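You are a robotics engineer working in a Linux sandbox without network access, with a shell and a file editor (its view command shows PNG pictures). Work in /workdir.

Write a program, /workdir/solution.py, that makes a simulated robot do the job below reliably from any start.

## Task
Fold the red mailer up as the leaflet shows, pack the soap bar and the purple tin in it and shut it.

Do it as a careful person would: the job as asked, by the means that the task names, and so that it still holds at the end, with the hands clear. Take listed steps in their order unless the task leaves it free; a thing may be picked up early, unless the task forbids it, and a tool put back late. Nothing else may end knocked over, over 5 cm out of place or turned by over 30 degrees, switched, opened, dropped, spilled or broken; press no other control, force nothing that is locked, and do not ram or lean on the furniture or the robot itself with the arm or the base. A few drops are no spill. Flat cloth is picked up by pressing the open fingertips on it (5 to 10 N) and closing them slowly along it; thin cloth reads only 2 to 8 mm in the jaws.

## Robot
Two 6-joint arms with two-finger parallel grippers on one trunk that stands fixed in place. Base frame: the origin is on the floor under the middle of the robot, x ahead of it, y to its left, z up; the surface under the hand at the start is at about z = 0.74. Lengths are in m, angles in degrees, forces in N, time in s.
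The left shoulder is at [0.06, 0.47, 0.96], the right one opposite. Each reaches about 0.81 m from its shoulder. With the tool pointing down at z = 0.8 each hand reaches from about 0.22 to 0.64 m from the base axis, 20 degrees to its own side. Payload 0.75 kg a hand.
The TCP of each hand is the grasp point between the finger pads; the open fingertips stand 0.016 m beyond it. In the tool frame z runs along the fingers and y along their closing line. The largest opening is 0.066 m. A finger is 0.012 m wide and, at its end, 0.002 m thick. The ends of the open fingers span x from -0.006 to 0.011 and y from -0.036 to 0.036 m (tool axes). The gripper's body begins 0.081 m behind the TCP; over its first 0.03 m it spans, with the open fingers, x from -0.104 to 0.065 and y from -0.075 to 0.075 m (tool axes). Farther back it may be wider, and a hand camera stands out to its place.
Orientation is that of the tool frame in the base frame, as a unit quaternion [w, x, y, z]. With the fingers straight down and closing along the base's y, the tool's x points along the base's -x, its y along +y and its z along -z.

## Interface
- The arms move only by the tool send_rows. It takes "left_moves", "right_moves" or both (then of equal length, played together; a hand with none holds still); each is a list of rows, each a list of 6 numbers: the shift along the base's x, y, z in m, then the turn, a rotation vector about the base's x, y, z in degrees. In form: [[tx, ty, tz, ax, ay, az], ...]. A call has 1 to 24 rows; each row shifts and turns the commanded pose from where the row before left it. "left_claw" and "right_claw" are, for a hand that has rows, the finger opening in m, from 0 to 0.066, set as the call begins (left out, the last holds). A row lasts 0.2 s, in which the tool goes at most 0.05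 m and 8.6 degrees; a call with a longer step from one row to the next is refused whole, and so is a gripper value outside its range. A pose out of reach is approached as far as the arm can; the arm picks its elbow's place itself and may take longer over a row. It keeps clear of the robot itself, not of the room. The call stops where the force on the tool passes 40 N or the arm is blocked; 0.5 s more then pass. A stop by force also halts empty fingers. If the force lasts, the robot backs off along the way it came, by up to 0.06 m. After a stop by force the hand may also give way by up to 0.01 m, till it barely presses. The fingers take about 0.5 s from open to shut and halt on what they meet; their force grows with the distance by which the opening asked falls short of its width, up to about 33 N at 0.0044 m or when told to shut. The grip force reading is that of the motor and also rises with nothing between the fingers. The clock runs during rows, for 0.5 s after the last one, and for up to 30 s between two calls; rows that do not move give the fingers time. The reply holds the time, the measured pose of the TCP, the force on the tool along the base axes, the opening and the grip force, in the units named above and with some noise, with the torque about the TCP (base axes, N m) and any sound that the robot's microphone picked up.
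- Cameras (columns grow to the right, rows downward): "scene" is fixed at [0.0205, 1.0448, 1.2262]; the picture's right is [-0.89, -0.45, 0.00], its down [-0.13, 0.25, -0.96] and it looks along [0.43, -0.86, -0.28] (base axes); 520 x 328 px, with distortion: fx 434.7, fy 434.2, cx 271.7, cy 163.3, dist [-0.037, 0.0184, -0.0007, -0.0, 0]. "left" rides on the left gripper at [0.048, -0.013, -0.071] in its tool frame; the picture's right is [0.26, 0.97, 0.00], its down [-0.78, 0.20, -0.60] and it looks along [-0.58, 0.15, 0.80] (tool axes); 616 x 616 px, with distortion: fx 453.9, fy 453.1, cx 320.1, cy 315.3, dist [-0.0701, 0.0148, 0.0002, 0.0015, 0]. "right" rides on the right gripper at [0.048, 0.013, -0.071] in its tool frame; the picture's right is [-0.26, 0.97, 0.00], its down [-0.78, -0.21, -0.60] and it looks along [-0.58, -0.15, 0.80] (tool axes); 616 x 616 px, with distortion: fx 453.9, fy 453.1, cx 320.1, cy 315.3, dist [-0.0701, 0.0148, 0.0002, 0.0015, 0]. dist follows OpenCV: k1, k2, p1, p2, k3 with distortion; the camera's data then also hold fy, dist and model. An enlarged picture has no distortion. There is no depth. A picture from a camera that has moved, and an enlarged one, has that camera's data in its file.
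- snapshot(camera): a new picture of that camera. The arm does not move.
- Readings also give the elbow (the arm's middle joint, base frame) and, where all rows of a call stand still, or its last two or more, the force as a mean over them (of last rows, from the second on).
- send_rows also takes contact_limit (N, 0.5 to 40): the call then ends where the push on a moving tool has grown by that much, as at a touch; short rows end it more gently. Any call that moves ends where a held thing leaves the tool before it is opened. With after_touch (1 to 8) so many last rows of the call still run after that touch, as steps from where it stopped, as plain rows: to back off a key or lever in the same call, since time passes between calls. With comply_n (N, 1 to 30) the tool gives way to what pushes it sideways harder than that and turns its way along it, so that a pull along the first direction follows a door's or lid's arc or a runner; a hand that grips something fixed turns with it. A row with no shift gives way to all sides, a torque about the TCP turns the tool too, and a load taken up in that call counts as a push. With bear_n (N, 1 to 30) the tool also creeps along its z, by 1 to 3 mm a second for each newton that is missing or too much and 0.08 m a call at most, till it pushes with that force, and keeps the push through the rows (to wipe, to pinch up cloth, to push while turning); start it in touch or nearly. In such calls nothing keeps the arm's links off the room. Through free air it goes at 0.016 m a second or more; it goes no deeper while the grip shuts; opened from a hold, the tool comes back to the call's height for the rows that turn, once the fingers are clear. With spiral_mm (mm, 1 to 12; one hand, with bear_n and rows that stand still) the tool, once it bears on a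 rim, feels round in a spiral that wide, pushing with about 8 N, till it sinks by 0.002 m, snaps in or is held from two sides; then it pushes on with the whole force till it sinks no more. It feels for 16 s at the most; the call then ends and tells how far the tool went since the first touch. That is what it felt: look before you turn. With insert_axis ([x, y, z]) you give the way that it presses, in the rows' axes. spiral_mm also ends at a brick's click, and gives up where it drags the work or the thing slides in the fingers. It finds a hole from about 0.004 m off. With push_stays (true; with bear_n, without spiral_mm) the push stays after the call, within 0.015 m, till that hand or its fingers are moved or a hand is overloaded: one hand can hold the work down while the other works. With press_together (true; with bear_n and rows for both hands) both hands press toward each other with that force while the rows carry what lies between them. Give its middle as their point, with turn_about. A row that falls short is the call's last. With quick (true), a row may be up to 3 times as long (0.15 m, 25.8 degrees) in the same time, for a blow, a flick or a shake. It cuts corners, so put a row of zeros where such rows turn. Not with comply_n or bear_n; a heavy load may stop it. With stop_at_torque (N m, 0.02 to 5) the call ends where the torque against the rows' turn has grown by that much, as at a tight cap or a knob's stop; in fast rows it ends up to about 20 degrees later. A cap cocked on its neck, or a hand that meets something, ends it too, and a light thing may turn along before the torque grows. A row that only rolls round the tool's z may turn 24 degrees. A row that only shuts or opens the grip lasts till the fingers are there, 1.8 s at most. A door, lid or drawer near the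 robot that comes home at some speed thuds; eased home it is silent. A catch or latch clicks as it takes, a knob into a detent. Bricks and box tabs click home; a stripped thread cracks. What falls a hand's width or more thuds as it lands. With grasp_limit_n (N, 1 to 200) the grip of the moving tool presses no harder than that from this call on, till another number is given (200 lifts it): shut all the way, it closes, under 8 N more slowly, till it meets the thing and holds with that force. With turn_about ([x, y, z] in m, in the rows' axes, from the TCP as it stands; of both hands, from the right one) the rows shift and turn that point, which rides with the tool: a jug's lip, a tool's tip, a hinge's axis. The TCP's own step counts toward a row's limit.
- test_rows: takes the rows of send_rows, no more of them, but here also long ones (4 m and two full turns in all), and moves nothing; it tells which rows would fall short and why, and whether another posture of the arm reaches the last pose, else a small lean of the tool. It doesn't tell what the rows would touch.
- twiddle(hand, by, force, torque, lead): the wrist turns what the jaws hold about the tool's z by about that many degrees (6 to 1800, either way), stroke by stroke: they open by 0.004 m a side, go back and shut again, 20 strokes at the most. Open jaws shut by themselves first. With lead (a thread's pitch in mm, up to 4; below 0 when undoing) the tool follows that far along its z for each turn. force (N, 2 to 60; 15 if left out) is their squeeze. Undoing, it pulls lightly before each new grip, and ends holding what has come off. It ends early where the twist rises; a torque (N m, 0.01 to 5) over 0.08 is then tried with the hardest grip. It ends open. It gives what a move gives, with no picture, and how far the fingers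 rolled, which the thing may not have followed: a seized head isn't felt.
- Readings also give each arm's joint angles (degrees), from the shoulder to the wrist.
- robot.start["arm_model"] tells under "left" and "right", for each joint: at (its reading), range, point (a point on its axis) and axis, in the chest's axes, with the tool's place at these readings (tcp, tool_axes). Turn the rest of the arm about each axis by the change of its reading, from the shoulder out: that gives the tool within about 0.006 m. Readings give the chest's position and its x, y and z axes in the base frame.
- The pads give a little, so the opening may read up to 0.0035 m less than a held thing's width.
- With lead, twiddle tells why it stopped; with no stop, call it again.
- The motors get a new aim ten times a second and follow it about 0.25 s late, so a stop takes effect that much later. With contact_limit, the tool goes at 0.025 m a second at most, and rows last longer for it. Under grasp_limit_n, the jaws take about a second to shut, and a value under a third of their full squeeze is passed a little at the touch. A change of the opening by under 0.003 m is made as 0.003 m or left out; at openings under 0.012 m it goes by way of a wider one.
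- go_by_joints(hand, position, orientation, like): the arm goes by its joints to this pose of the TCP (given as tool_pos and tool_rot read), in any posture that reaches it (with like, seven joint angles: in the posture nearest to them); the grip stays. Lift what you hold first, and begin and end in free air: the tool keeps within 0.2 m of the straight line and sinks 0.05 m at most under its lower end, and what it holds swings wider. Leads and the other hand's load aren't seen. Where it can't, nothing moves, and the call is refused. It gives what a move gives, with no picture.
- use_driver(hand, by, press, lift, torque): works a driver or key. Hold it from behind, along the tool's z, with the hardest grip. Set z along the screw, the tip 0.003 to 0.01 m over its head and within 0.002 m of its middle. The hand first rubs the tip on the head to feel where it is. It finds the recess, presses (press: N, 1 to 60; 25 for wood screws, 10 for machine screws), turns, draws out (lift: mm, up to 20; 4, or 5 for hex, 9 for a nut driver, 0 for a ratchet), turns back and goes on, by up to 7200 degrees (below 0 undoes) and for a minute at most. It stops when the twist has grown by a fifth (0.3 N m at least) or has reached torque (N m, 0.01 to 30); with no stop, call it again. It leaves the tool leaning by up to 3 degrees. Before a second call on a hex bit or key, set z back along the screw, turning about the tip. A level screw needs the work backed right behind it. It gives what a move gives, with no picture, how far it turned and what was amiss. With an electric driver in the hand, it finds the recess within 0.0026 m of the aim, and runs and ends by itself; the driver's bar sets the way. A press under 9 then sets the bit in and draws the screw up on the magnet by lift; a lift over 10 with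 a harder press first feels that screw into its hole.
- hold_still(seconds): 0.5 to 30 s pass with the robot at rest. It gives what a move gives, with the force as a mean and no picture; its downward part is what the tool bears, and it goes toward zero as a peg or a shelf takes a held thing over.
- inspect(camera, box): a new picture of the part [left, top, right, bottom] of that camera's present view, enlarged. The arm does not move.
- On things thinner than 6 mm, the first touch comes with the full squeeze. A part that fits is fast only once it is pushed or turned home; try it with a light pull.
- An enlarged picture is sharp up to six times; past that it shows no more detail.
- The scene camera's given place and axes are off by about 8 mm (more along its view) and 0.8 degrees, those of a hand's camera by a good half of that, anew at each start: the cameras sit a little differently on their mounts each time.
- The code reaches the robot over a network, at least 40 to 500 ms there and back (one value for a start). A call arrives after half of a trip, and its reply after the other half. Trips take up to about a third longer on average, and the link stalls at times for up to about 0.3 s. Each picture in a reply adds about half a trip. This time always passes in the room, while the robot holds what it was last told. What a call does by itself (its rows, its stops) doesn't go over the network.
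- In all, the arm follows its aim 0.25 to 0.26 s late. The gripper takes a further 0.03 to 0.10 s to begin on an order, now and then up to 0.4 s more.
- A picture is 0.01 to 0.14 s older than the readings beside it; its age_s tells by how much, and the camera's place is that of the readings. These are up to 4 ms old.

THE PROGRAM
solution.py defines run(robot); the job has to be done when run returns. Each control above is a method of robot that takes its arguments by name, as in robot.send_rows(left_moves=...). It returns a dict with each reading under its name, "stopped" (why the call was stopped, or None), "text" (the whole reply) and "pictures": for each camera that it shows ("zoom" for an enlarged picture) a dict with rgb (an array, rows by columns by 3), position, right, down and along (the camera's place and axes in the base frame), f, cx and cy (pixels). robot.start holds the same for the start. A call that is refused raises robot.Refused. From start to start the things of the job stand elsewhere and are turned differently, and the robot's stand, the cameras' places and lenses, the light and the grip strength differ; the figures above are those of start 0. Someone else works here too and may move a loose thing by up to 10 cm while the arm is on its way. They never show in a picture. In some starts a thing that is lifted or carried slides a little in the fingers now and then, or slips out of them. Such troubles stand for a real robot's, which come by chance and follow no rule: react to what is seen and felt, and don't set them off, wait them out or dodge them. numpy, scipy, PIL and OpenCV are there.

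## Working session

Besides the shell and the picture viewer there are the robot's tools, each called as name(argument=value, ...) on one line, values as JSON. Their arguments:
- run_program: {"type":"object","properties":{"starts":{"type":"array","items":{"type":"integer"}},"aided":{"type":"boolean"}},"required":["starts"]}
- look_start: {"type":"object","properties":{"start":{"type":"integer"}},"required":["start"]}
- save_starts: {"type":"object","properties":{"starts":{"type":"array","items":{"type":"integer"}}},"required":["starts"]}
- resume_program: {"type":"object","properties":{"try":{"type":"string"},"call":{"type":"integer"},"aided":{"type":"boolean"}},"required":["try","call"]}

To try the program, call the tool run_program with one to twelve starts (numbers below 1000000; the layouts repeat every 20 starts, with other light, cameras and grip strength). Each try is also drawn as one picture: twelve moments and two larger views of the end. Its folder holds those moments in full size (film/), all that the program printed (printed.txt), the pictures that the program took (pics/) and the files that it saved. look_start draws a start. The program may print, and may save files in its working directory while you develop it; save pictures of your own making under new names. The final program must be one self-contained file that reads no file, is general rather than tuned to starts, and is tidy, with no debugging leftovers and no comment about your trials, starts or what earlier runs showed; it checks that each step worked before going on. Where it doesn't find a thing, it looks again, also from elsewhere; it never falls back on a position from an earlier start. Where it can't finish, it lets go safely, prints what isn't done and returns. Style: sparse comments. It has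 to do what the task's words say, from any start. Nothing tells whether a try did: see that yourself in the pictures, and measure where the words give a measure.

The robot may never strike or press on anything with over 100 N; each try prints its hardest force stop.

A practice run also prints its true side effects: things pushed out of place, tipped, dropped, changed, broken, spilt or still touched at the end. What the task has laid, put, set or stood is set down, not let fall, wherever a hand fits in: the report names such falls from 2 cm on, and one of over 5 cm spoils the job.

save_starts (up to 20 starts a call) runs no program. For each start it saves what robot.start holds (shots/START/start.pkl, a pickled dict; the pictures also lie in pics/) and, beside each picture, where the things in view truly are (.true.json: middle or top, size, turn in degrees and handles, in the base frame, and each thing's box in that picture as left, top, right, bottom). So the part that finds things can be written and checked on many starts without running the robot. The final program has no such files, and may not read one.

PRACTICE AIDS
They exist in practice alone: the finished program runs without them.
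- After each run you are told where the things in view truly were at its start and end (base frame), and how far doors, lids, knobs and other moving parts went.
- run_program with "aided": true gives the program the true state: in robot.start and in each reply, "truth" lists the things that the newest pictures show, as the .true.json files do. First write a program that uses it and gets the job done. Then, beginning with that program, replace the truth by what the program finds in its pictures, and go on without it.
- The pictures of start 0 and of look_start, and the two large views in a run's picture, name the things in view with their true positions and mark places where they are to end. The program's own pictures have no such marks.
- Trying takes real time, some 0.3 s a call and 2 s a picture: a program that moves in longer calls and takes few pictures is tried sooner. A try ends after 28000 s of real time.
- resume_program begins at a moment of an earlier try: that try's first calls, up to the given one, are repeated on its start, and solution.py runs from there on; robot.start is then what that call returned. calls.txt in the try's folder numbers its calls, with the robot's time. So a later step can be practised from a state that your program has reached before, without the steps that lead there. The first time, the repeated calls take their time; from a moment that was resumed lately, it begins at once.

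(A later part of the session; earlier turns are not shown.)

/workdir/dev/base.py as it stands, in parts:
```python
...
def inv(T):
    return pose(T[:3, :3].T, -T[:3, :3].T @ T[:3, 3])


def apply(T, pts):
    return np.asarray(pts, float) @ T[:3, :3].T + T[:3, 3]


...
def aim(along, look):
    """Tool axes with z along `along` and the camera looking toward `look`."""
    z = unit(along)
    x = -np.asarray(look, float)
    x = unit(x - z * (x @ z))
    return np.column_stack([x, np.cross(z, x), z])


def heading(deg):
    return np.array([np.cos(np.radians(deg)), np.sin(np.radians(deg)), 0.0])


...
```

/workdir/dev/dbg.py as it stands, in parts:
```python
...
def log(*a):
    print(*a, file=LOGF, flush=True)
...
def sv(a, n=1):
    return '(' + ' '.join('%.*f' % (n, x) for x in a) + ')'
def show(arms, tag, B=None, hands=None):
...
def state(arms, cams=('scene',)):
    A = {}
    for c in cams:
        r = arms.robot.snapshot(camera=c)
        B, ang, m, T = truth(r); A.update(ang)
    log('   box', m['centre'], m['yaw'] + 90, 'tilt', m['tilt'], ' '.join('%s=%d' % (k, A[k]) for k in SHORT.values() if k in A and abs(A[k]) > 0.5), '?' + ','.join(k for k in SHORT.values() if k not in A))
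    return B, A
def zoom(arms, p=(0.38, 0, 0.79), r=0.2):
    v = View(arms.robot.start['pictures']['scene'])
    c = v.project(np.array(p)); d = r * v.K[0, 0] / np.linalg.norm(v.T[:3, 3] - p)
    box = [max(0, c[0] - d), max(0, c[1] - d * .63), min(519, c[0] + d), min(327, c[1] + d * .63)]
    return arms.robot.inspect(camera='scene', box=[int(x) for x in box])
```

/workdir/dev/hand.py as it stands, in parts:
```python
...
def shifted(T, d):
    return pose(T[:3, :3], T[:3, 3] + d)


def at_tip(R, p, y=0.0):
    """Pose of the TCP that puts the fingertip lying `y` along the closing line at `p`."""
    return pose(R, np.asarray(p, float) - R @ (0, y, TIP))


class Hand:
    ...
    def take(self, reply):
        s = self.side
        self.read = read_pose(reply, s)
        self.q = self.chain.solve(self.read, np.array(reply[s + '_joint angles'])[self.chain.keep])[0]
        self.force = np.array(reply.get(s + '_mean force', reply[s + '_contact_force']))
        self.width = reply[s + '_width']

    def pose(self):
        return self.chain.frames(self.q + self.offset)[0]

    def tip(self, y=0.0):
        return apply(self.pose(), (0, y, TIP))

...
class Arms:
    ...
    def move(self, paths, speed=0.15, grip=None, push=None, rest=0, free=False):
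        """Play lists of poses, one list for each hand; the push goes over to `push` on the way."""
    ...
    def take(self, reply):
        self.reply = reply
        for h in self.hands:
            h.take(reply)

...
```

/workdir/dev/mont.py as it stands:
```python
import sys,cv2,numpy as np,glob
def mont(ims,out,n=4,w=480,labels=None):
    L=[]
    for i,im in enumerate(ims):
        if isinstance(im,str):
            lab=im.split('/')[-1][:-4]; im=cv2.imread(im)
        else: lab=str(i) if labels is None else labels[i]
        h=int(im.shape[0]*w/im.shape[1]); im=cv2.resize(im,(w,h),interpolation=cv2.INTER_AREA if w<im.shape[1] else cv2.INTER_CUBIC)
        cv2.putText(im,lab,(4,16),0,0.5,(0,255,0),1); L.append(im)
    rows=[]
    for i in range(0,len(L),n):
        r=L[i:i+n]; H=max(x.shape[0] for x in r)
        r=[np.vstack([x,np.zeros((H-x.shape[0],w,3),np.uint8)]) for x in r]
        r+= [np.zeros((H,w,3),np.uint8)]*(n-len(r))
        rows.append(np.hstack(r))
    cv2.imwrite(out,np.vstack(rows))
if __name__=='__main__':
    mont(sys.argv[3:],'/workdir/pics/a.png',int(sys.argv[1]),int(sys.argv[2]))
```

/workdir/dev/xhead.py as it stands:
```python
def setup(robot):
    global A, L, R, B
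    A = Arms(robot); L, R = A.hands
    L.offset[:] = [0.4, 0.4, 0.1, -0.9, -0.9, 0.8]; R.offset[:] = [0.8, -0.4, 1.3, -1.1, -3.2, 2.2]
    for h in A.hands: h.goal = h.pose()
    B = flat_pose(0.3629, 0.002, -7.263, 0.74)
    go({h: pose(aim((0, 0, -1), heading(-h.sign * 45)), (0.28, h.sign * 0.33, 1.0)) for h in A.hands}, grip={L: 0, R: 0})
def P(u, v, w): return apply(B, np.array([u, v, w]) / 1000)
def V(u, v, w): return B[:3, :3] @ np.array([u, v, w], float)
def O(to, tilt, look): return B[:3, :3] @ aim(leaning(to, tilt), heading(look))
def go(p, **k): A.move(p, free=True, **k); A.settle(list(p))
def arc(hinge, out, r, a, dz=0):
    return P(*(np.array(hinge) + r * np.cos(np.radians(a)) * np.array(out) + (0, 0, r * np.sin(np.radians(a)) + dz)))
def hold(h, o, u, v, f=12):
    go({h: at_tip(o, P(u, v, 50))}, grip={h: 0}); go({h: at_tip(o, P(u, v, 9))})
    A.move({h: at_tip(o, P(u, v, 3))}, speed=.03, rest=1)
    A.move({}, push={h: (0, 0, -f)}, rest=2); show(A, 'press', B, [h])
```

```bash
cd /workdir; cat dev/hand.py dev/dbg.py dev/xhead.py dev/exp5.py dev/mk.sh dev/last.sh
```

```text
FRICTION = np.array([0.16, 0.98, 0.48, 0.22, 0.30, 0.23])
STIFFNESS = np.array([130.0, 170.0, 250.0, 30.0, 130.0, 10.0])
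TIP = 0.016


def blend(A, B, t):
    return pose(from_rotvec(rotvec(B[:3, :3] @ A[:3, :3].T) * t) @ A[:3, :3], A[:3, 3] + (B[:3, 3] - A[:3, 3]) * t)


def gap(A, B):
    return np.r_[B[:3, 3] - A[:3, 3], rotvec(B[:3, :3] @ A[:3, :3].T)]


def shifted(T, d):
    return pose(T[:3, :3], T[:3, 3] + d)


def at_tip(R, p, y=0.0):
    """Pose of the TCP that puts the fingertip lying `y` along the closing line at `p`."""
    return pose(R, np.asarray(p, float) - R @ (0, y, TIP))


class Hand:
    """One arm: its calibration, and the command that makes its soft joints reach a wanted pose."""

    def __init__(self, start, side):
        self.side = side
        self.sign = 1 if side == 'left' else -1
        self.chain = Chain(start, side)
        self.offset = np.zeros(6)
        self.command = read_pose(start, side)
        self.q = self.q_command = self.chain.at.copy()
        self.play = np.zeros(6)
        self.sag = np.r_[0.002, 0.002, 0.008, np.zeros(3), np.radians([0.2, 0.9, 0.5, 0, 0, 0])]
        self.sag_cov = np.diag(np.r_[[0.004] * 3, np.radians([1.5] * 3), np.radians([0.4] * 6)] ** 2)
        self.push = np.zeros(3)
        self.opening = start[side + '_width']
        self.take(start)
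        self.goal = self.pose()
        self.q_goal = self.q.copy()

    def take(self, reply):
        s = self.side
        self.read = read_pose(reply, s)
        self.q = self.chain.solve(self.read, np.array(reply[s + '_joint angles'])[self.chain.keep])[0]
        self.force = np.array(reply.get(s + '_mean force', reply[s + '_contact_force']))
        self.width = reply[s + '_width']

    def pose(self):
        return self.chain.frames(self.q + self.offset)[0]

    def tip(self, y=0.0):
        return apply(self.pose(), (0, y, TIP))

    def sag_map(self, T, J):
        M = np.zeros((6, 12))
        M[:3, :3], M[3:, 3:6], M[:, 6:] = np.eye(3), T[:3, :3], J
        return M

    def learn(self):
        T, J = self.chain.jacobian(self.q)
        M = self.sag_map(T, J)
        miss = gap(self.command, T) - J @ np.radians(self.play) - M @ self.sag
        self.sag_cov[6:, 6:] += np.eye(6) * np.radians(0.08) ** 2
        S = M @ self.sag_cov @ M.T + J @ J.T * np.radians(0.2) ** 2 + np.eye(6) * 1e-8
        G = self.sag_cov @ M.T @ np.linalg.inv(S)
        self.sag += G @ miss
        self.sag_cov -= G @ M @ self.sag_cov

    def resume(self):
        """After a stopped call the command starts anew from where the hand is."""
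        T, J = self.chain.jacobian(self.q)
        lead = -self.sag_map(T, J) @ self.sag
        self.command = pose(from_rotvec(lead[3:]) @ T[:3, :3], T[:3, 3] + lead[:3])
        self.sag_cov[:6, :6] += np.diag(np.r_[[0.005] * 3, np.radians([1.5] * 3)] ** 2)
        self.goal, self.q_goal, self.play, self.push = self.pose(), self.q.copy(), np.zeros(6), np.zeros(3)

    def row(self, goal, push, ease=False):
        q, miss = self.chain.solve(goal, self.q_goal + self.offset)
        if miss > 0.003:
            raise Trouble('the %s hand cannot reach %s' % (self.side, np.round(goal[:3, 3], 3)))
        q -= self.offset
        self.play = np.clip(self.play - 6 * (q - self.q_goal), -FRICTION, FRICTION)
        self.goal, self.q_goal, self.push = goal, q, push
        T, J = self.chain.jacobian(q)
        torque = J.T @ np.r_[push, np.cross(T[:3, 2] * TIP, push)]
        lead = J @ (torque / STIFFNESS - np.radians(self.play)) - self.sag_map(T, J) @ self.sag
        step = gap(self.command, pose(from_rotvec(lead[3:]) @ T[:3, :3], T[:3, 3] + lead[:3]))
        step /= max(1.0, np.linalg.norm(step[:3]) / 0.049, np.degrees(np.linalg.norm(step[3:])) / 8.5)
        self.command = pose(from_rotvec(step[3:]) @ self.command[:3, :3], self.command[:3, 3] + step[:3])
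        return [float(x) for x in np.r_[step[:3], np.degrees(step[3:])]]


class Trouble(Exception):
    pass


class Arms:
    def __init__(self, robot):
        self.robot = robot
        self.left, self.right = (Hand(robot.start, s) for s in SIDES)
        self.hands = (self.left, self.right)
        self.heard = []

    def move(self, paths, speed=0.15, grip=None, push=None, rest=0, free=False):
        """Play lists of poses, one list for each hand; the push goes over to `push` on the way."""
        grip, push = grip or {}, push or {}
        paths = {h: [h.goal] + (p if isinstance(p, list) else [p]) for h, p in paths.items()}
        for h in list(grip) + list(push):
            paths.setdefault(h, [h.goal, h.goal])
        marks = {}
        for h, p in paths.items():
            d = [gap(a, b) for a, b in zip(p, p[1:])]
            marks[h] = np.cumsum([0] + [max(np.linalg.norm(x[:3]) / (0.2 * speed), np.degrees(np.linalg.norm(x[3:])) / 6, 1e-6) for x in d])
        n = int(np.ceil(max([m[-1] for m in marks.values()] + [np.linalg.norm(push[h] - h.push) / 1.5 for h in push] + [1])))
        rows = {}
        for h, p in paths.items():
            first, last = h.push, np.array(push.get(h, h.push), float)
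            rows[h] = []
            for t in list(np.arange(1, n + 1) / n) + [1.0] * rest:
                s = np.interp(t * marks[h][-1], marks[h], np.arange(len(p)))
                i = min(int(s), len(p) - 2)
                rows[h].append(h.row(blend(p[i], p[i + 1], s - i), first + (last - first) * t))
        for k in range(0, n + rest, 24):
            args = {h.side + '_moves': r[k:k + 24] for h, r in rows.items()}
            if k == 0:
                args.update({h.side + '_claw': float(w) for h, w in grip.items()})
            self.take(self.robot.send_rows(**args))
            if self.reply['stopped'] or any('out of reach' in key for key in self.reply):
                for h in self.hands:
                    h.resume()
                return False
        for h, w in grip.items():
            h.opening = w
        if free:
            for h in paths:
                h.learn()
        return True

    def take(self, reply):
        self.reply = reply
        for h in self.hands:
            h.take(reply)

    def settle(self, hands, within=0.0012, tries=3):
        for _ in range(tries):
            off = [h for h in hands if np.linalg.norm(h.tip() - apply(h.goal, (0, 0, TIP))) > within]
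            if not off:
                return
            for h in off:
                h.q_goal = h.q.copy()
            self.move({h: h.goal for h in off}, rest=1, free=True)


import pickle, os
np.set_printoptions(suppress=True, linewidth=200, precision=1)
LOGF = open('log.txt', 'w')
def log(*a):
    print(*a, file=LOGF, flush=True)
PIV = {'front wall': (-54, 0), 'back wall': (54, 0), 'left outer wall': (0, 88.3), 'right outer wall': (0, -88.3)}
SHORT = {'front wall': 'F', 'back wall': 'B', 'lid': 'lid', 'tuck flap': 'tuck'}
for s_, c_ in (('left', 'l'), ('right', 'r')):
    SHORT.update({s_ + ' front ear': c_ + 'Fe', s_ + ' back ear': c_ + 'Be', s_ + ' outer wall': c_ + 'O', s_ + ' wall top': c_ + 'T', s_ + ' inner wall': c_ + 'I', s_ + ' lid wing': c_ + 'W'})
def truth(reply):
    T = {t['name']: t for t in reply['truth']}
    m = T['red mailer']
    B = flat_pose(m['centre'][0], m['centre'][1], m['yaw'] + 90, 0.74)
    ang = {SHORT[n[11:]]: t['now'] for n, t in T.items() if n[11:] in SHORT}
    return B, ang, m, T
def sv(a, n=1):
    return '(' + ' '.join('%.*f' % (n, x) for x in a) + ')'
def show(arms, tag, B=None, hands=None):
    s = tag
    for h in hands or arms.hands:
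        p = h.tip(); g = apply(h.goal, (0, 0, TIP))
        if B is not None: p, g = apply(inv(B), p), apply(inv(B), g)
        s += ' | %s %s e%s F%s w%.0f' % (h.side[0], sv(p * 1000), sv((p - g) * 1000), sv(h.force, 0), h.width * 1000)
    r = arms.reply
    extra = [l for l in r['text'].split('\n') if not any(l.startswith(k) for k in ('time', 'left_', 'right_', 'chest', 'left joints', 'right joints', 'stops so far'))]
    log(s, extra or '', r['stopped'] or '')
def state(arms, cams=('scene',)):
    A = {}
    for c in cams:
        r = arms.robot.snapshot(camera=c)
        B, ang, m, T = truth(r); A.update(ang)
    log('   box', m['centre'], m['yaw'] + 90, 'tilt', m['tilt'], ' '.join('%s=%d' % (k, A[k]) for k in SHORT.values() if k in A and abs(A[k]) > 0.5), '?' + ','.join(k for k in SHORT.values() if k not in A))
    return B, A
def zoom(arms, p=(0.38, 0, 0.79), r=0.2):
    v = View(arms.robot.start['pictures']['scene'])
    c = v.project(np.array(p)); d = r * v.K[0, 0] / np.linalg.norm(v.T[:3, 3] - p)
    box = [max(0, c[0] - d), max(0, c[1] - d * .63), min(519, c[0] + d), min(327, c[1] + d * .63)]
    return arms.robot.inspect(camera='scene', box=[int(x) for x in box])

def setup(robot):
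    global A, L, R, B
    A = Arms(robot); L, R = A.hands
    L.offset[:] = [0.4, 0.4, 0.1, -0.9, -0.9, 0.8]; R.offset[:] = [0.8, -0.4, 1.3, -1.1, -3.2, 2.2]
    for h in A.hands: h.goal = h.pose()
    B = flat_pose(0.3629, 0.002, -7.263, 0.74)
    go({h: pose(aim((0, 0, -1), heading(-h.sign * 45)), (0.28, h.sign * 0.33, 1.0)) for h in A.hands}, grip={L: 0, R: 0})
def P(u, v, w): return apply(B, np.array([u, v, w]) / 1000)
def V(u, v, w): return B[:3, :3] @ np.array([u, v, w], float)
def O(to, tilt, look): return B[:3, :3] @ aim(leaning(to, tilt), heading(look))
def go(p, **k): A.move(p, free=True, **k); A.settle(list(p))
def arc(hinge, out, r, a, dz=0):
    return P(*(np.array(hinge) + r * np.cos(np.radians(a)) * np.array(out) + (0, 0, r * np.sin(np.radians(a)) + dz)))
def hold(h, o, u, v, f=12):
    go({h: at_tip(o, P(u, v, 50))}, grip={h: 0}); go({h: at_tip(o, P(u, v, 9))})
    A.move({h: at_tip(o, P(u, v, 3))}, speed=.03, rest=1)
    A.move({}, push={h: (0, 0, -f)}, rest=2); show(A, 'press', B, [h])

def lift(h, o, y, hinge, out, r, N, top, tag):
    hinge, out = np.array(hinge, float), np.array(out, float)
    go({h: at_tip(o, P(*(hinge + out * (r + 4) + (0, 0, 70))), y)}, grip={h: .066})
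    go({h: at_tip(o, P(*(hinge + out * (r + 4) + (0, 0, 7))), y)})
    A.move({h: at_tip(o, P(*(hinge + out * (r + 4) + (0, 0, -1))), y)}, speed=.03, rest=1)
    A.move({h: at_tip(o, P(*(hinge + out * r + (0, 0, -1))), y)}, speed=.03, rest=1, push={h: V(*(-out * N))}); log(tag, 'in', sv(apply(inv(B), h.tip(y)) * 1000), sv(h.force))
    for a0, a1 in zip([0] + top, top):
        a = np.radians(a1)
        A.move({h: [at_tip(o, arc(hinge, out, r, x, 0), y) for x in np.linspace(a0, a1, 6)[1:]]}, speed=.05, push={h: V(*(-N * (out * np.cos(a) + (0, 0, np.sin(a))) + (0, 0, 2)))})
        log(tag, a1, sv(apply(inv(B), h.tip(y)) * 1000), sv(h.force)); state(A)
    zoom(A, P(*hinge), .15)
    A.move({h: shifted(h.goal, V(*(out * .02 + (0, 0, .02))))}, push={h: (0, 0, 0)}, speed=.1); state(A)
    A.take(robot_.hold_still(seconds=5)); state(A)
    go({h: shifted(h.goal, (0, 0, .04))})
def run(robot):
    global robot_; robot_ = robot
    setup(robot)
    oL = O(-90, 15, -60); oR = O(0, 10, 90); y = -0.033 * np.sign(oR[:, 1] @ V(1, 0, 0))
    hold(L, oL, 15, 70)
    lift(R, oR, y, (-54, -50, 0), (-1, 0, 0), 54.5, 10, [20, 40, 60], 'front')
    oR = O(90, 20, 0); y = -0.033 * np.sign(oR[:, 1] @ V(0, 1, 0))
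    lift(R, oR, y, (0, -146, 0), (0, -1, 0), 56.5, 8, [20, 40, 60], 'side')
#!/bin/bash
cd /workdir; cat dev/base.py dev/cam.py dev/hand.py dev/dbg.py "$@" > solution.py; python3 -m py_compile solution.py
#!/bin/bash
cd /workdir; R=$(ls -d runs/* | tail -1); echo $R; date +%T; cat $R/log.txt | cut -c1-220; grep -A12 Traceback $R/printed.txt | tail -8
ls $R/pics/*zoom.png >/dev/null 2>&1 && python3 dev/mont.py ${1:-3} ${2:-520} $R/pics/*zoom.png
```

```bash
cd /workdir; ls pics shots/1 shots/1/* runs/011_start1 start0 start0/*; cat dev/exp6.py; cat shots/1/pics/*scene.true.json | head -150
```

```text
shots/1/start.pkl

pics:
a.png
all_left.png
all_right.png
all_scene.png

runs/011_start1:
calls.txt
film
film.png
log.txt
pics
printed.txt
solution.py

shots/1:
pics
start.pkl

shots/1/pics:
000_left.json
000_left.png
000_left.true.json
000_right.json
000_right.png
000_right.true.json
000_scene.json
000_scene.png
000_scene.true.json

start0:
pics

start0/pics:
000_left.json
000_left.png
000_right.json
000_right.png
000_scene.json
000_scene.png

def run(robot):
    setup(robot)
    D = []
    go({R: at_tip(O(90, 60, 90), P(0, -150, 110)), L: at_tip(O(-90, 0, -90), P(-20, 130, 50))}, grip={L: .066, R: .066})
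    for look in (-90, 0, 90):
        go({L: at_tip(O(-90, 0, look), P(-20, 130, 50))})
        r = robot.inspect(camera='right', box=[130, 130, 530, 530]); D.append((r['pictures']['zoom'], L.pose(), R.pose(), R.read))
    pickle.dump(D, open('log.pkl', 'wb'))
    go({h: pose(aim((0, 0, -1), heading(-h.sign * 45)), (0.28, h.sign * 0.33, 1.0)) for h in A.hands}, grip={L: 0, R: 0})
    def row(a, b): g = gap(a, b); return [float(x) for x in np.r_[g[:3], np.degrees(g[3:])]]
    for to, tilt, look in ((0, 0, 0), (0, 0, 90), (0, 15, 90), (0, 30, 90), (0, 45, 90), (0, 15, 0), (0, 30, 0), (0, 45, 0), (45, 30, 90), (90, 30, 0), (90, 30, 90), (90, 50, 90)):
        T = at_tip(aim(leaning(to, tilt), heading(look)), (0.41, -0.08, 0.74))
        rows = [row(R.command, T)] + [[-0.01, 0, 0, 0, 0, 0]] * 23
        log(to, tilt, look, robot.test_rows(right_moves=rows)['text'][:260].replace('\n', ' '))
{"time_s": 0.0, "things": [{"name": "red mailer", "centre": [0.363, 0.002, 0.741], "size": [0.176, 0.108, 0.003], "yaw": -97.0, "tilt": 0, "foot_top_z": [0.74, 0.743], "box": [205, 219, 281, 266]}, {"name": "soap bar", "centre": [0.655, 0.265, 0.749], "size": [0.07, 0.042, 0.018], "yaw": -63.0, "tilt": 0, "foot_top_z": [0.74, 0.758], "box": [292, 172, 322, 186]}, {"name": "red mailer inside", "top": [0.367, 0.001, 0.743], "size": [0.132, 0.081], "yaw": -97.0}, {"name": "purple tin", "centre": [0.62, -0.215, 0.749], "size": [0.07, 0.042, 0.018], "yaw": 115.0, "tilt": 0, "foot_top_z": [0.74, 0.758], "box": [400, 244, 448, 273]}, {"name": "red mailer right outer wall", "centre": [0.348, -0.113, 0.741], "moves": "turns", "axis": [-0.99, 0.13, 0.0], "pivot": [0.352, -0.086, 0.741], "now": -0.0, "shut_open": [90.0, 0.0], "box": [220, 256, 292, 282]}, {"name": "red mailer right wall top", "centre":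 [0.345, -0.144, 0.741], "moves": "turns", "axis": [-0.99, 0.13, 0.0], "pivot": [0.345, -0.14, 0.741], "now": 0.0, "shut_open": [90.0, 0.0], "box": [228, 271, 290, 283]}, {"name": "red mailer right front ear", "centre": [0.27, -0.096, 0.741], "handles": [[0.271, -0.114, 0.741]], "moves": "turns", "axis": [-0.99, 0.13, 0.0], "pivot": [0.271, -0.072, 0.741], "now": -0.0, "shut_open": [90.0, 0.0], "box": [189, 264, 223, 283]}, {"name": "red mailer right inner wall", "centre": [0.341, -0.174, 0.741], "handles": [[0.338, -0.193, 0.741]], "moves": "turns", "axis": [-0.99, 0.13, 0.0], "pivot": [0.344, -0.147, 0.741], "now": 0.0, "shut_open": [90.0, 0.0], "box": [229, 273, 301, 302]}, {"name": "red mailer right back ear", "centre": [0.429, -0.116, 0.741], "handles": [[0.423, -0.134, 0.741]], "moves": "turns", "axis": [-0.99, 0.13, 0.0], "pivot": [0.434, -0.093, 0.741], "now": 0.0, "shut_open": [90.0, 0.0], "box": [282, 251, 313, 269]}, {"name": "red mailer front wall", "centre": [0.282, 0.012, 0.741], "moves": "turns", "axis": [0.13, 0.99, 0.0], "pivot": [0.309, 0.009, 0.741], "now": 0.0, "shut_open": [90.0, 0.0], "box": [178, 225, 220, 270]}, {"name": "red mailer back wall", "centre": [0.444, -0.008, 0.741], "moves": "turns", "axis": [-0.13, -0.99, 0.0], "pivot": [0.417, -0.005, 0.741], "now": -0.0, "shut_open": [90.0, 0.0], "box": [256, 216, 309, 256]}, {"name": "red mailer right lid wing", "centre": [0.512, -0.115, 0.741], "handles": [[0.521, -0.134, 0.741]], "moves": "turns", "axis": [-0.99, 0.13, 0.0], "pivot": [0.512, -0.095, 0.741], "now": 0.0, "shut_open": [90.0, 0.0], "box": [309, 241, 359, 258]}, {"name": "red mailer lid", "centre": [0.523, -0.018, 0.741], "moves": "turns", "axis": [-0.13, -0.99, 0.0], "pivot": [0.471, -0.012, 0.741], "now": -0.0, "shut_open": [90.0, 0.0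], "box": [282, 212, 359, 249]}, {"name": "red mailer left outer wall", "centre": [0.378, 0.117, 0.741], "moves": "turns", "axis": [0.99, -0.13, 0.0], "pivot": [0.374, 0.09, 0.741], "now": -0.0, "shut_open": [90.0, 0.0], "box": [200, 209, 255, 225]}, {"name": "red mailer left front ear", "centre": [0.297, 0.12, 0.741], "handles": [[0.303, 0.137, 0.741]], "moves": "turns", "axis": [0.99, -0.13, 0.0], "pivot": [0.292, 0.097, 0.741], "now": -0.0, "shut_open": [90.0, 0.0], "box": [179, 217, 204, 229]}, {"name": "red mailer left back ear", "centre": [0.456, 0.1, 0.741], "handles": [[0.455, 0.118, 0.741]], "moves": "turns", "axis": [0.99, -0.13, 0.0], "pivot": [0.455, 0.076, 0.741], "now": 0.0, "shut_open": [90.0, 0.0], "box": [251, 209, 279, 219]}]}
```

View /workdir/start0/pics/000_scene.png

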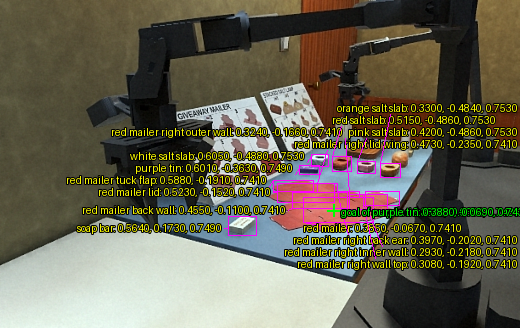

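```bash
cd /workdir; cat > dev/exp7.py <<'EOF'

def run(robot):
    setup(robot)
    oL = O(-90, 30, -60); oR = O(0, 8, 90); y = -0.033 * np.sign(oR[:, 1] @ V(1, 0, 0))
    go({h: pose(aim((0, 0, -1), heading(-h.sign * 75)), (0.3, h.sign * 0.2, 0.9)) for h in A.hands})
    hold(L, oL, 25, -20, 12)
    h = R; hinge = np.array((-54, -22, 0.)); out = np.array((-1., 0, 0)); r = 54.5; N = 8
    go({h: at_tip(oR, P(*(hinge + out * (r + 5) + (0, 0, 60))), y)}, grip={h: .066})
    go({h: at_tip(oR, P(*(hinge + out * (r + 5) + (0, 0, 7))), y)})
    A.move({h: at_tip(oR, P(*(hinge + out * (r + 5) + (0, 0, -1))), y)}, speed=.03, rest=1); log('down', sv(apply(inv(B), h.tip(y)) * 1000), sv(h.force))
    A.move({h: at_tip(oR, P(*(hinge + out * r + (0, 0, -1))), y)}, speed=.03, rest=1, push={h: V(*(-out * N))}); log('in', sv(apply(inv(B), h.tip(y)) * 1000), sv(h.force)); state(A)
    show(A, 'both', B)
    for a0, a1 in ((0, 25), (25, 45)):
        a = np.radians(a1)
        A.move({h: [at_tip(oR, arc(hinge, out, r, x, 0), y) for x in np.linspace(a0, a1, 6)[1:]]}, speed=.05, push={h: V(*(-N * (out * np.cos(a) + (0, 0, np.sin(a))) + (0, 0, 2)))})
        log(a1, sv(apply(inv(B), h.tip(y)) * 1000), sv(h.force)); state(A)
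        robot.snapshot(camera='left'); robot.snapshot(camera='right')
    zoom(A, P(*hinge), .15)
    A.move({h: shifted(h.goal, V(-.025, 0, .0))}, push={h: (0, 0, 0)}, speed=.1); state(A)
    A.take(robot.hold_still(seconds=5)); state(A)
    zoom(A, P(*hinge), .15)
EOF
dev/mk.sh dev/xhead.py dev/exp7.py
```

```text
(no output)
```

run_program(starts=[1], aided=true)

```text
start 1: the program ran to its end; ended at 46 s after 40 calls; force stops 1, the hardest at 42 N; side effects: none; picture: runs/012_start1/film.png
truly, at the start (base frame, m): red mailer middle [0.363, 0.002, 0.741], turned -97.0 degrees; soap bar middle [0.655, 0.265, 0.749], turned -63.0 degrees; red mailer inside top [0.367, 0.001, 0.743], turned -97.0 degrees; purple tin middle [0.62, -0.215, 0.749], turned 115.0 degrees; red mailer right outer wall middle [0.348, -0.113, 0.741], turned to -0.0 degrees (shut 90.0, open 0.0); red mailer right wall top middle [0.345, -0.144, 0.741], turned to 0.0 degrees (shut 90.0, open 0.0); red mailer right front ear middle [0.27, -0.096, 0.741], turned to -0.0 degrees (shut 90.0, open 0.0); red mailer right inner wall middle [0.341, -0.174, 0.741], turned to 0.0 degrees (shut 90.0, open 0.0); red mailer right back ear middle [0.429, -0.116, 0.741], turned to 0.0 degrees (shut 90.0, open 0.0); red mailer front wall middle [0.282, 0.012, 0.741], turned to 0.0 degrees (shut 90.0, open 0.0); red mailer back wall middle [0.444, -0.008, 0.741], turned to -0.0 degrees (shut 90.0, open 0.0); red mailer right lid wing middle [0.512, -0.115, 0.741], turned to 0.0 degrees (shut 90.0, open 0.0); red mailer lid middle [0.523, -0.018, 0.741], turned to -0.0 degrees (shut 90.0, open 0.0); red mailer left outer wall middle [0.378, 0.117, 0.741], turned to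 -0.0 degrees (shut 90.0, open 0.0); red mailer left front ear middle [0.297, 0.12, 0.741], turned to -0.0 degrees (shut 90.0, open 0.0); red mailer left back ear middle [0.456, 0.1, 0.741], turned to 0.0 degrees (shut 90.0, open 0.0)
truly, at the end (base frame, m): red mailer middle [0.377, 0.007, 0.742], turned -97.0 degrees; soap bar middle [0.655, 0.265, 0.749], turned -63.0 degrees; red mailer inside top [0.381, 0.007, 0.743], turned -97.0 degrees; purple tin middle [0.62, -0.215, 0.749], turned 115.0 degrees; red mailer front wall middle [0.296, 0.018, 0.742], turned to 0.1 degrees (shut 90.0, open 0.0); red mailer back wall middle [0.458, -0.003, 0.741], turned to -0.0 degrees (shut 90.0, open 0.0); red mailer right front ear middle [0.283, -0.09, 0.742], turned to 0.0 degrees (shut 90.0, open 0.0); red mailer right outer wall middle [0.362, -0.108, 0.742], turned to 0.0 degrees (shut 90.0, open 0.0); red mailer right back ear middle [0.442, -0.111, 0.742], turned to 0.0 degrees (shut 90.0, open 0.0); red mailer right wall top middle [0.358, -0.138, 0.742], turned to -0.0 degrees (shut 90.0, open 0.0); red mailer left outer wall middle [0.391, 0.122, 0.742], turned to 0.0 degrees (shut 90.0, open 0.0); red mailer left back ear middle [0.47, 0.105, 0.742], turned to 0.1 degrees (shut 90.0, open 0.0); red mailer lid middle [0.537, -0.013, 0.742], turned to 0.0 degrees (shut 90.0, open 0.0); red mailer left front ear middle [0.311, 0.125, 0.742], turned to 0.0 degrees (shut 90.0, open 0.0); red mailer right inner wall middle [0.354, -0.168, 0.742], turned to -0.0 degrees (shut 90.0, open 0.0); red mailer left wall top middle [0.395, 0.153, 0.742], turned to -0.0 degrees (shut 90.0, open 0.0)
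truly, parts that move: red mailer right outer wall turns from 90 (shut) to 0 (open) degrees: -0 at the start, -0 to -0 on the way, 0 at the end; red mailer right wall top turns from 90 (shut) to 0 (open) degrees: 0 at the start, 0 to 0 on the way, -0 at the end; red mailer right front ear turns from 90 (shut) to 0 (open) degrees: -0 at the start, -0 to -0 on the way, 0 at the end; red mailer right inner wall turns from 90 (shut) to 0 (open) degrees: 0 at the start, 0 to 0 on the way, -0 at the end; red mailer right back ear turns from 90 (shut) to 0 (open) degrees: 0 at the start, 0 to 0 on the way, 0 at the end; red mailer front wall turns from 90 (shut) to 0 (open) degrees: 0 at the start, 0 to 0.1 on the way, 0.1 at the end; red mailer back wall turns from 90 (shut) to 0 (open) degrees: -0 at the start, -0 to -0 on the way, -0 at the end; red mailer right lid wing turns from 90 (shut) to 0 (open) degrees: 0 at the start, 0 to 0 on the way, 0 at the end
```

```bash
cd /workdir; dev/last.sh; ls runs/012*/pics
```

```text
runs/012_start1
14:32:09
press | l (25.5 -21.5 4.8) e(0.5 -1.5 1.8) F(-5 5 20) w0  
down (-120.4 -7.6 21.6) (-10.3 -6.2 19.2)
in (-108.6 -9.1 20.1) (-17.1 -0.3 15.5)
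   box [0.377, 0.008, 0.741] -7.0 tilt 0  ?tuck,lT,lI,lW
both | l (39.6 -10.7 5.2) e(10.3 7.9 0.2) F(10 -2 -5) w0 | r (-76.2 -7.6 25.7) e(-0.3 14.4 22.1) F(-17 -0 16) w65  
25 (-107.6 -17.9 23.2) (-11.5 8.4 0.0)
   box [0.377, 0.007, 0.742] -7.0 tilt 0  ?tuck,lI,lW,rI
45 (-108.1 -21.9 26.8) (-12.7 8.4 -3.5)
   box [0.377, 0.007, 0.742] -7.0 tilt 0  ?tuck,lI,lW,rI
   box [0.377, 0.007, 0.742] -7.0 tilt 0  ?tuck,lT,lI,lW
   box [0.377, 0.007, 0.742] -7.0 tilt 0  ?tuck,lI,lW,rW
000_left.json
000_left.png
000_right.json
000_right.png
000_scene.json
000_scene.png
032_scene.json
032_scene.png
034_scene.json
034_scene.png
035_left.json
035_left.png
036_right.json
036_right.png
038_scene.json
038_scene.png
039_left.json
039_left.png
040_right.json
040_right.png
041_zoom.json
041_zoom.png
043_scene.json
043_scene.png
046_scene.json
046_scene.png
047_zoom.json
047_zoom.png
```

```bash
cd /workdir; cut -c1-150 runs/012_start1/calls.txt | sed -n 15,34p; python3 dev/mont.py 2 600 runs/012_start1/pics/{035_left,036_right,041_zoom}.png runs/012_start1/film/*07*.png; ls runs/012_start1/film
```

```text
15 19.8 s send_rows
16 20.8 s send_rows
17 22.0 s send_rows
18 24.6 s send_rows
19 26.9 s send_rows
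20 27.9 s send_rows
21 28.9 s send_rows
22 29.9 s send_rows
23 31.2 s send_rows
24 33.0 s send_rows
25 35.0 s send_rows
26 35.1 s snapshot
27 36.4 s send_rows
28 36.5 s snapshot
29 36.6 s snapshot
30 36.8 s snapshot
31 37.9 s send_rows
32 38.0 s snapshot
33 38.1 s snapshot
34 38.3 s snapshot
00_0s.png
01_6s.png
02_11s.png
03_22s.png
04_28s.png
05_33s.png
06_35s.png
07_36s.png
08_38s.png
09_46s.png
10_46s.png
11_46s.png
```

View /workdir/pics/a.png

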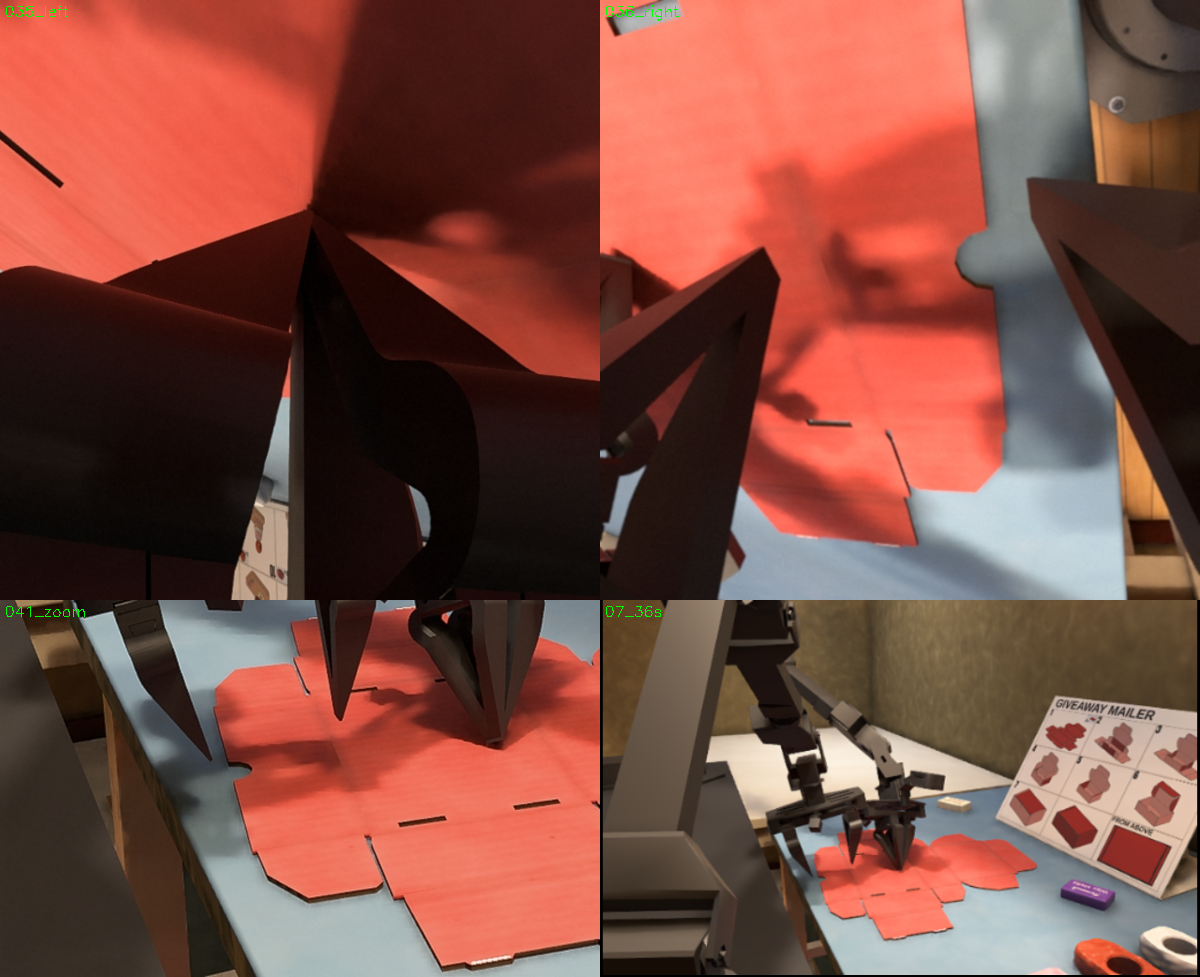

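```bash
cd /workdir; python3 -c "import mujoco" ; python3 -c "import matplotlib"; python3 -c "import numba"; python3 - <<'EOF'
import pickle, numpy as np
s=pickle.load(open('shots/1/start.pkl','rb'))
print(s.keys())
m=s['arm_model']['left']
for k,v in m.items(): print(k, np.round(v,3).tolist() if not isinstance(v,str) else v)
EOF
python3 dev/mont.py 2 700 runs/012_start1/film/{03,09}*.png
```

```text
dict_keys(['stopped', 'text', 'time', 'left_tool_pos', 'left_tool_rot', 'left_contact_force', 'left_wrist_torque', 'left_width', 'left_finger_force', 'left_joint angles', 'left_elbow', 'right_tool_pos', 'right_tool_rot', 'right_contact_force', 'right_wrist_torque', 'right_width', 'right_finger_force', 'right_joint angles', 'right_elbow', 'chest position', 'chest axes', 'pictures', 'arm_model'])
at [-44.17, 2.42, 0.0, 87.02, -0.15, 92.77, -44.18]
range [[-175.0, 175.0], [-104.0, 70.0], [0.0, 0.0], [2.0, 178.0], [-175.0, 175.0], [-105.0, 126.0], [-175.0, 175.0]]
point [[0.06, 0.47, -0.048], [0.06, 0.47, 0.0], [0.06, 0.47, 0.0], [0.112, 0.52, 0.297], [0.255, 0.66, 0.299], [0.327, 0.729, 0.3], [0.324, 0.727, 0.196]]
axis [[0.0, 0.0, -1.0], [-0.697, 0.717, 0.0], [0.0, 0.0, 0.0], [-0.697, 0.717, 0.0], [-0.717, -0.697, -0.01], [-0.697, 0.717, 0.003], [0.03, 0.025, 0.999]]Traceback (most recent call last):
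  File "<string>", line 1, in <module>
    import matplotlib
ModuleNotFoundError: No module named 'matplotlib'
Traceback (most recent call last):
  File "<string>", line 1, in <module>
    import numba
ModuleNotFoundError: No module named 'numba'
Traceback (most recent call last):
  File "<stdin>", line 5, in <module>
numpy._core._exceptions._UFuncOutputCastingError: Cannot cast ufunc 'multiply' output from dtype('float64') to dtype('bool') with casting rule 'same_kind'
```

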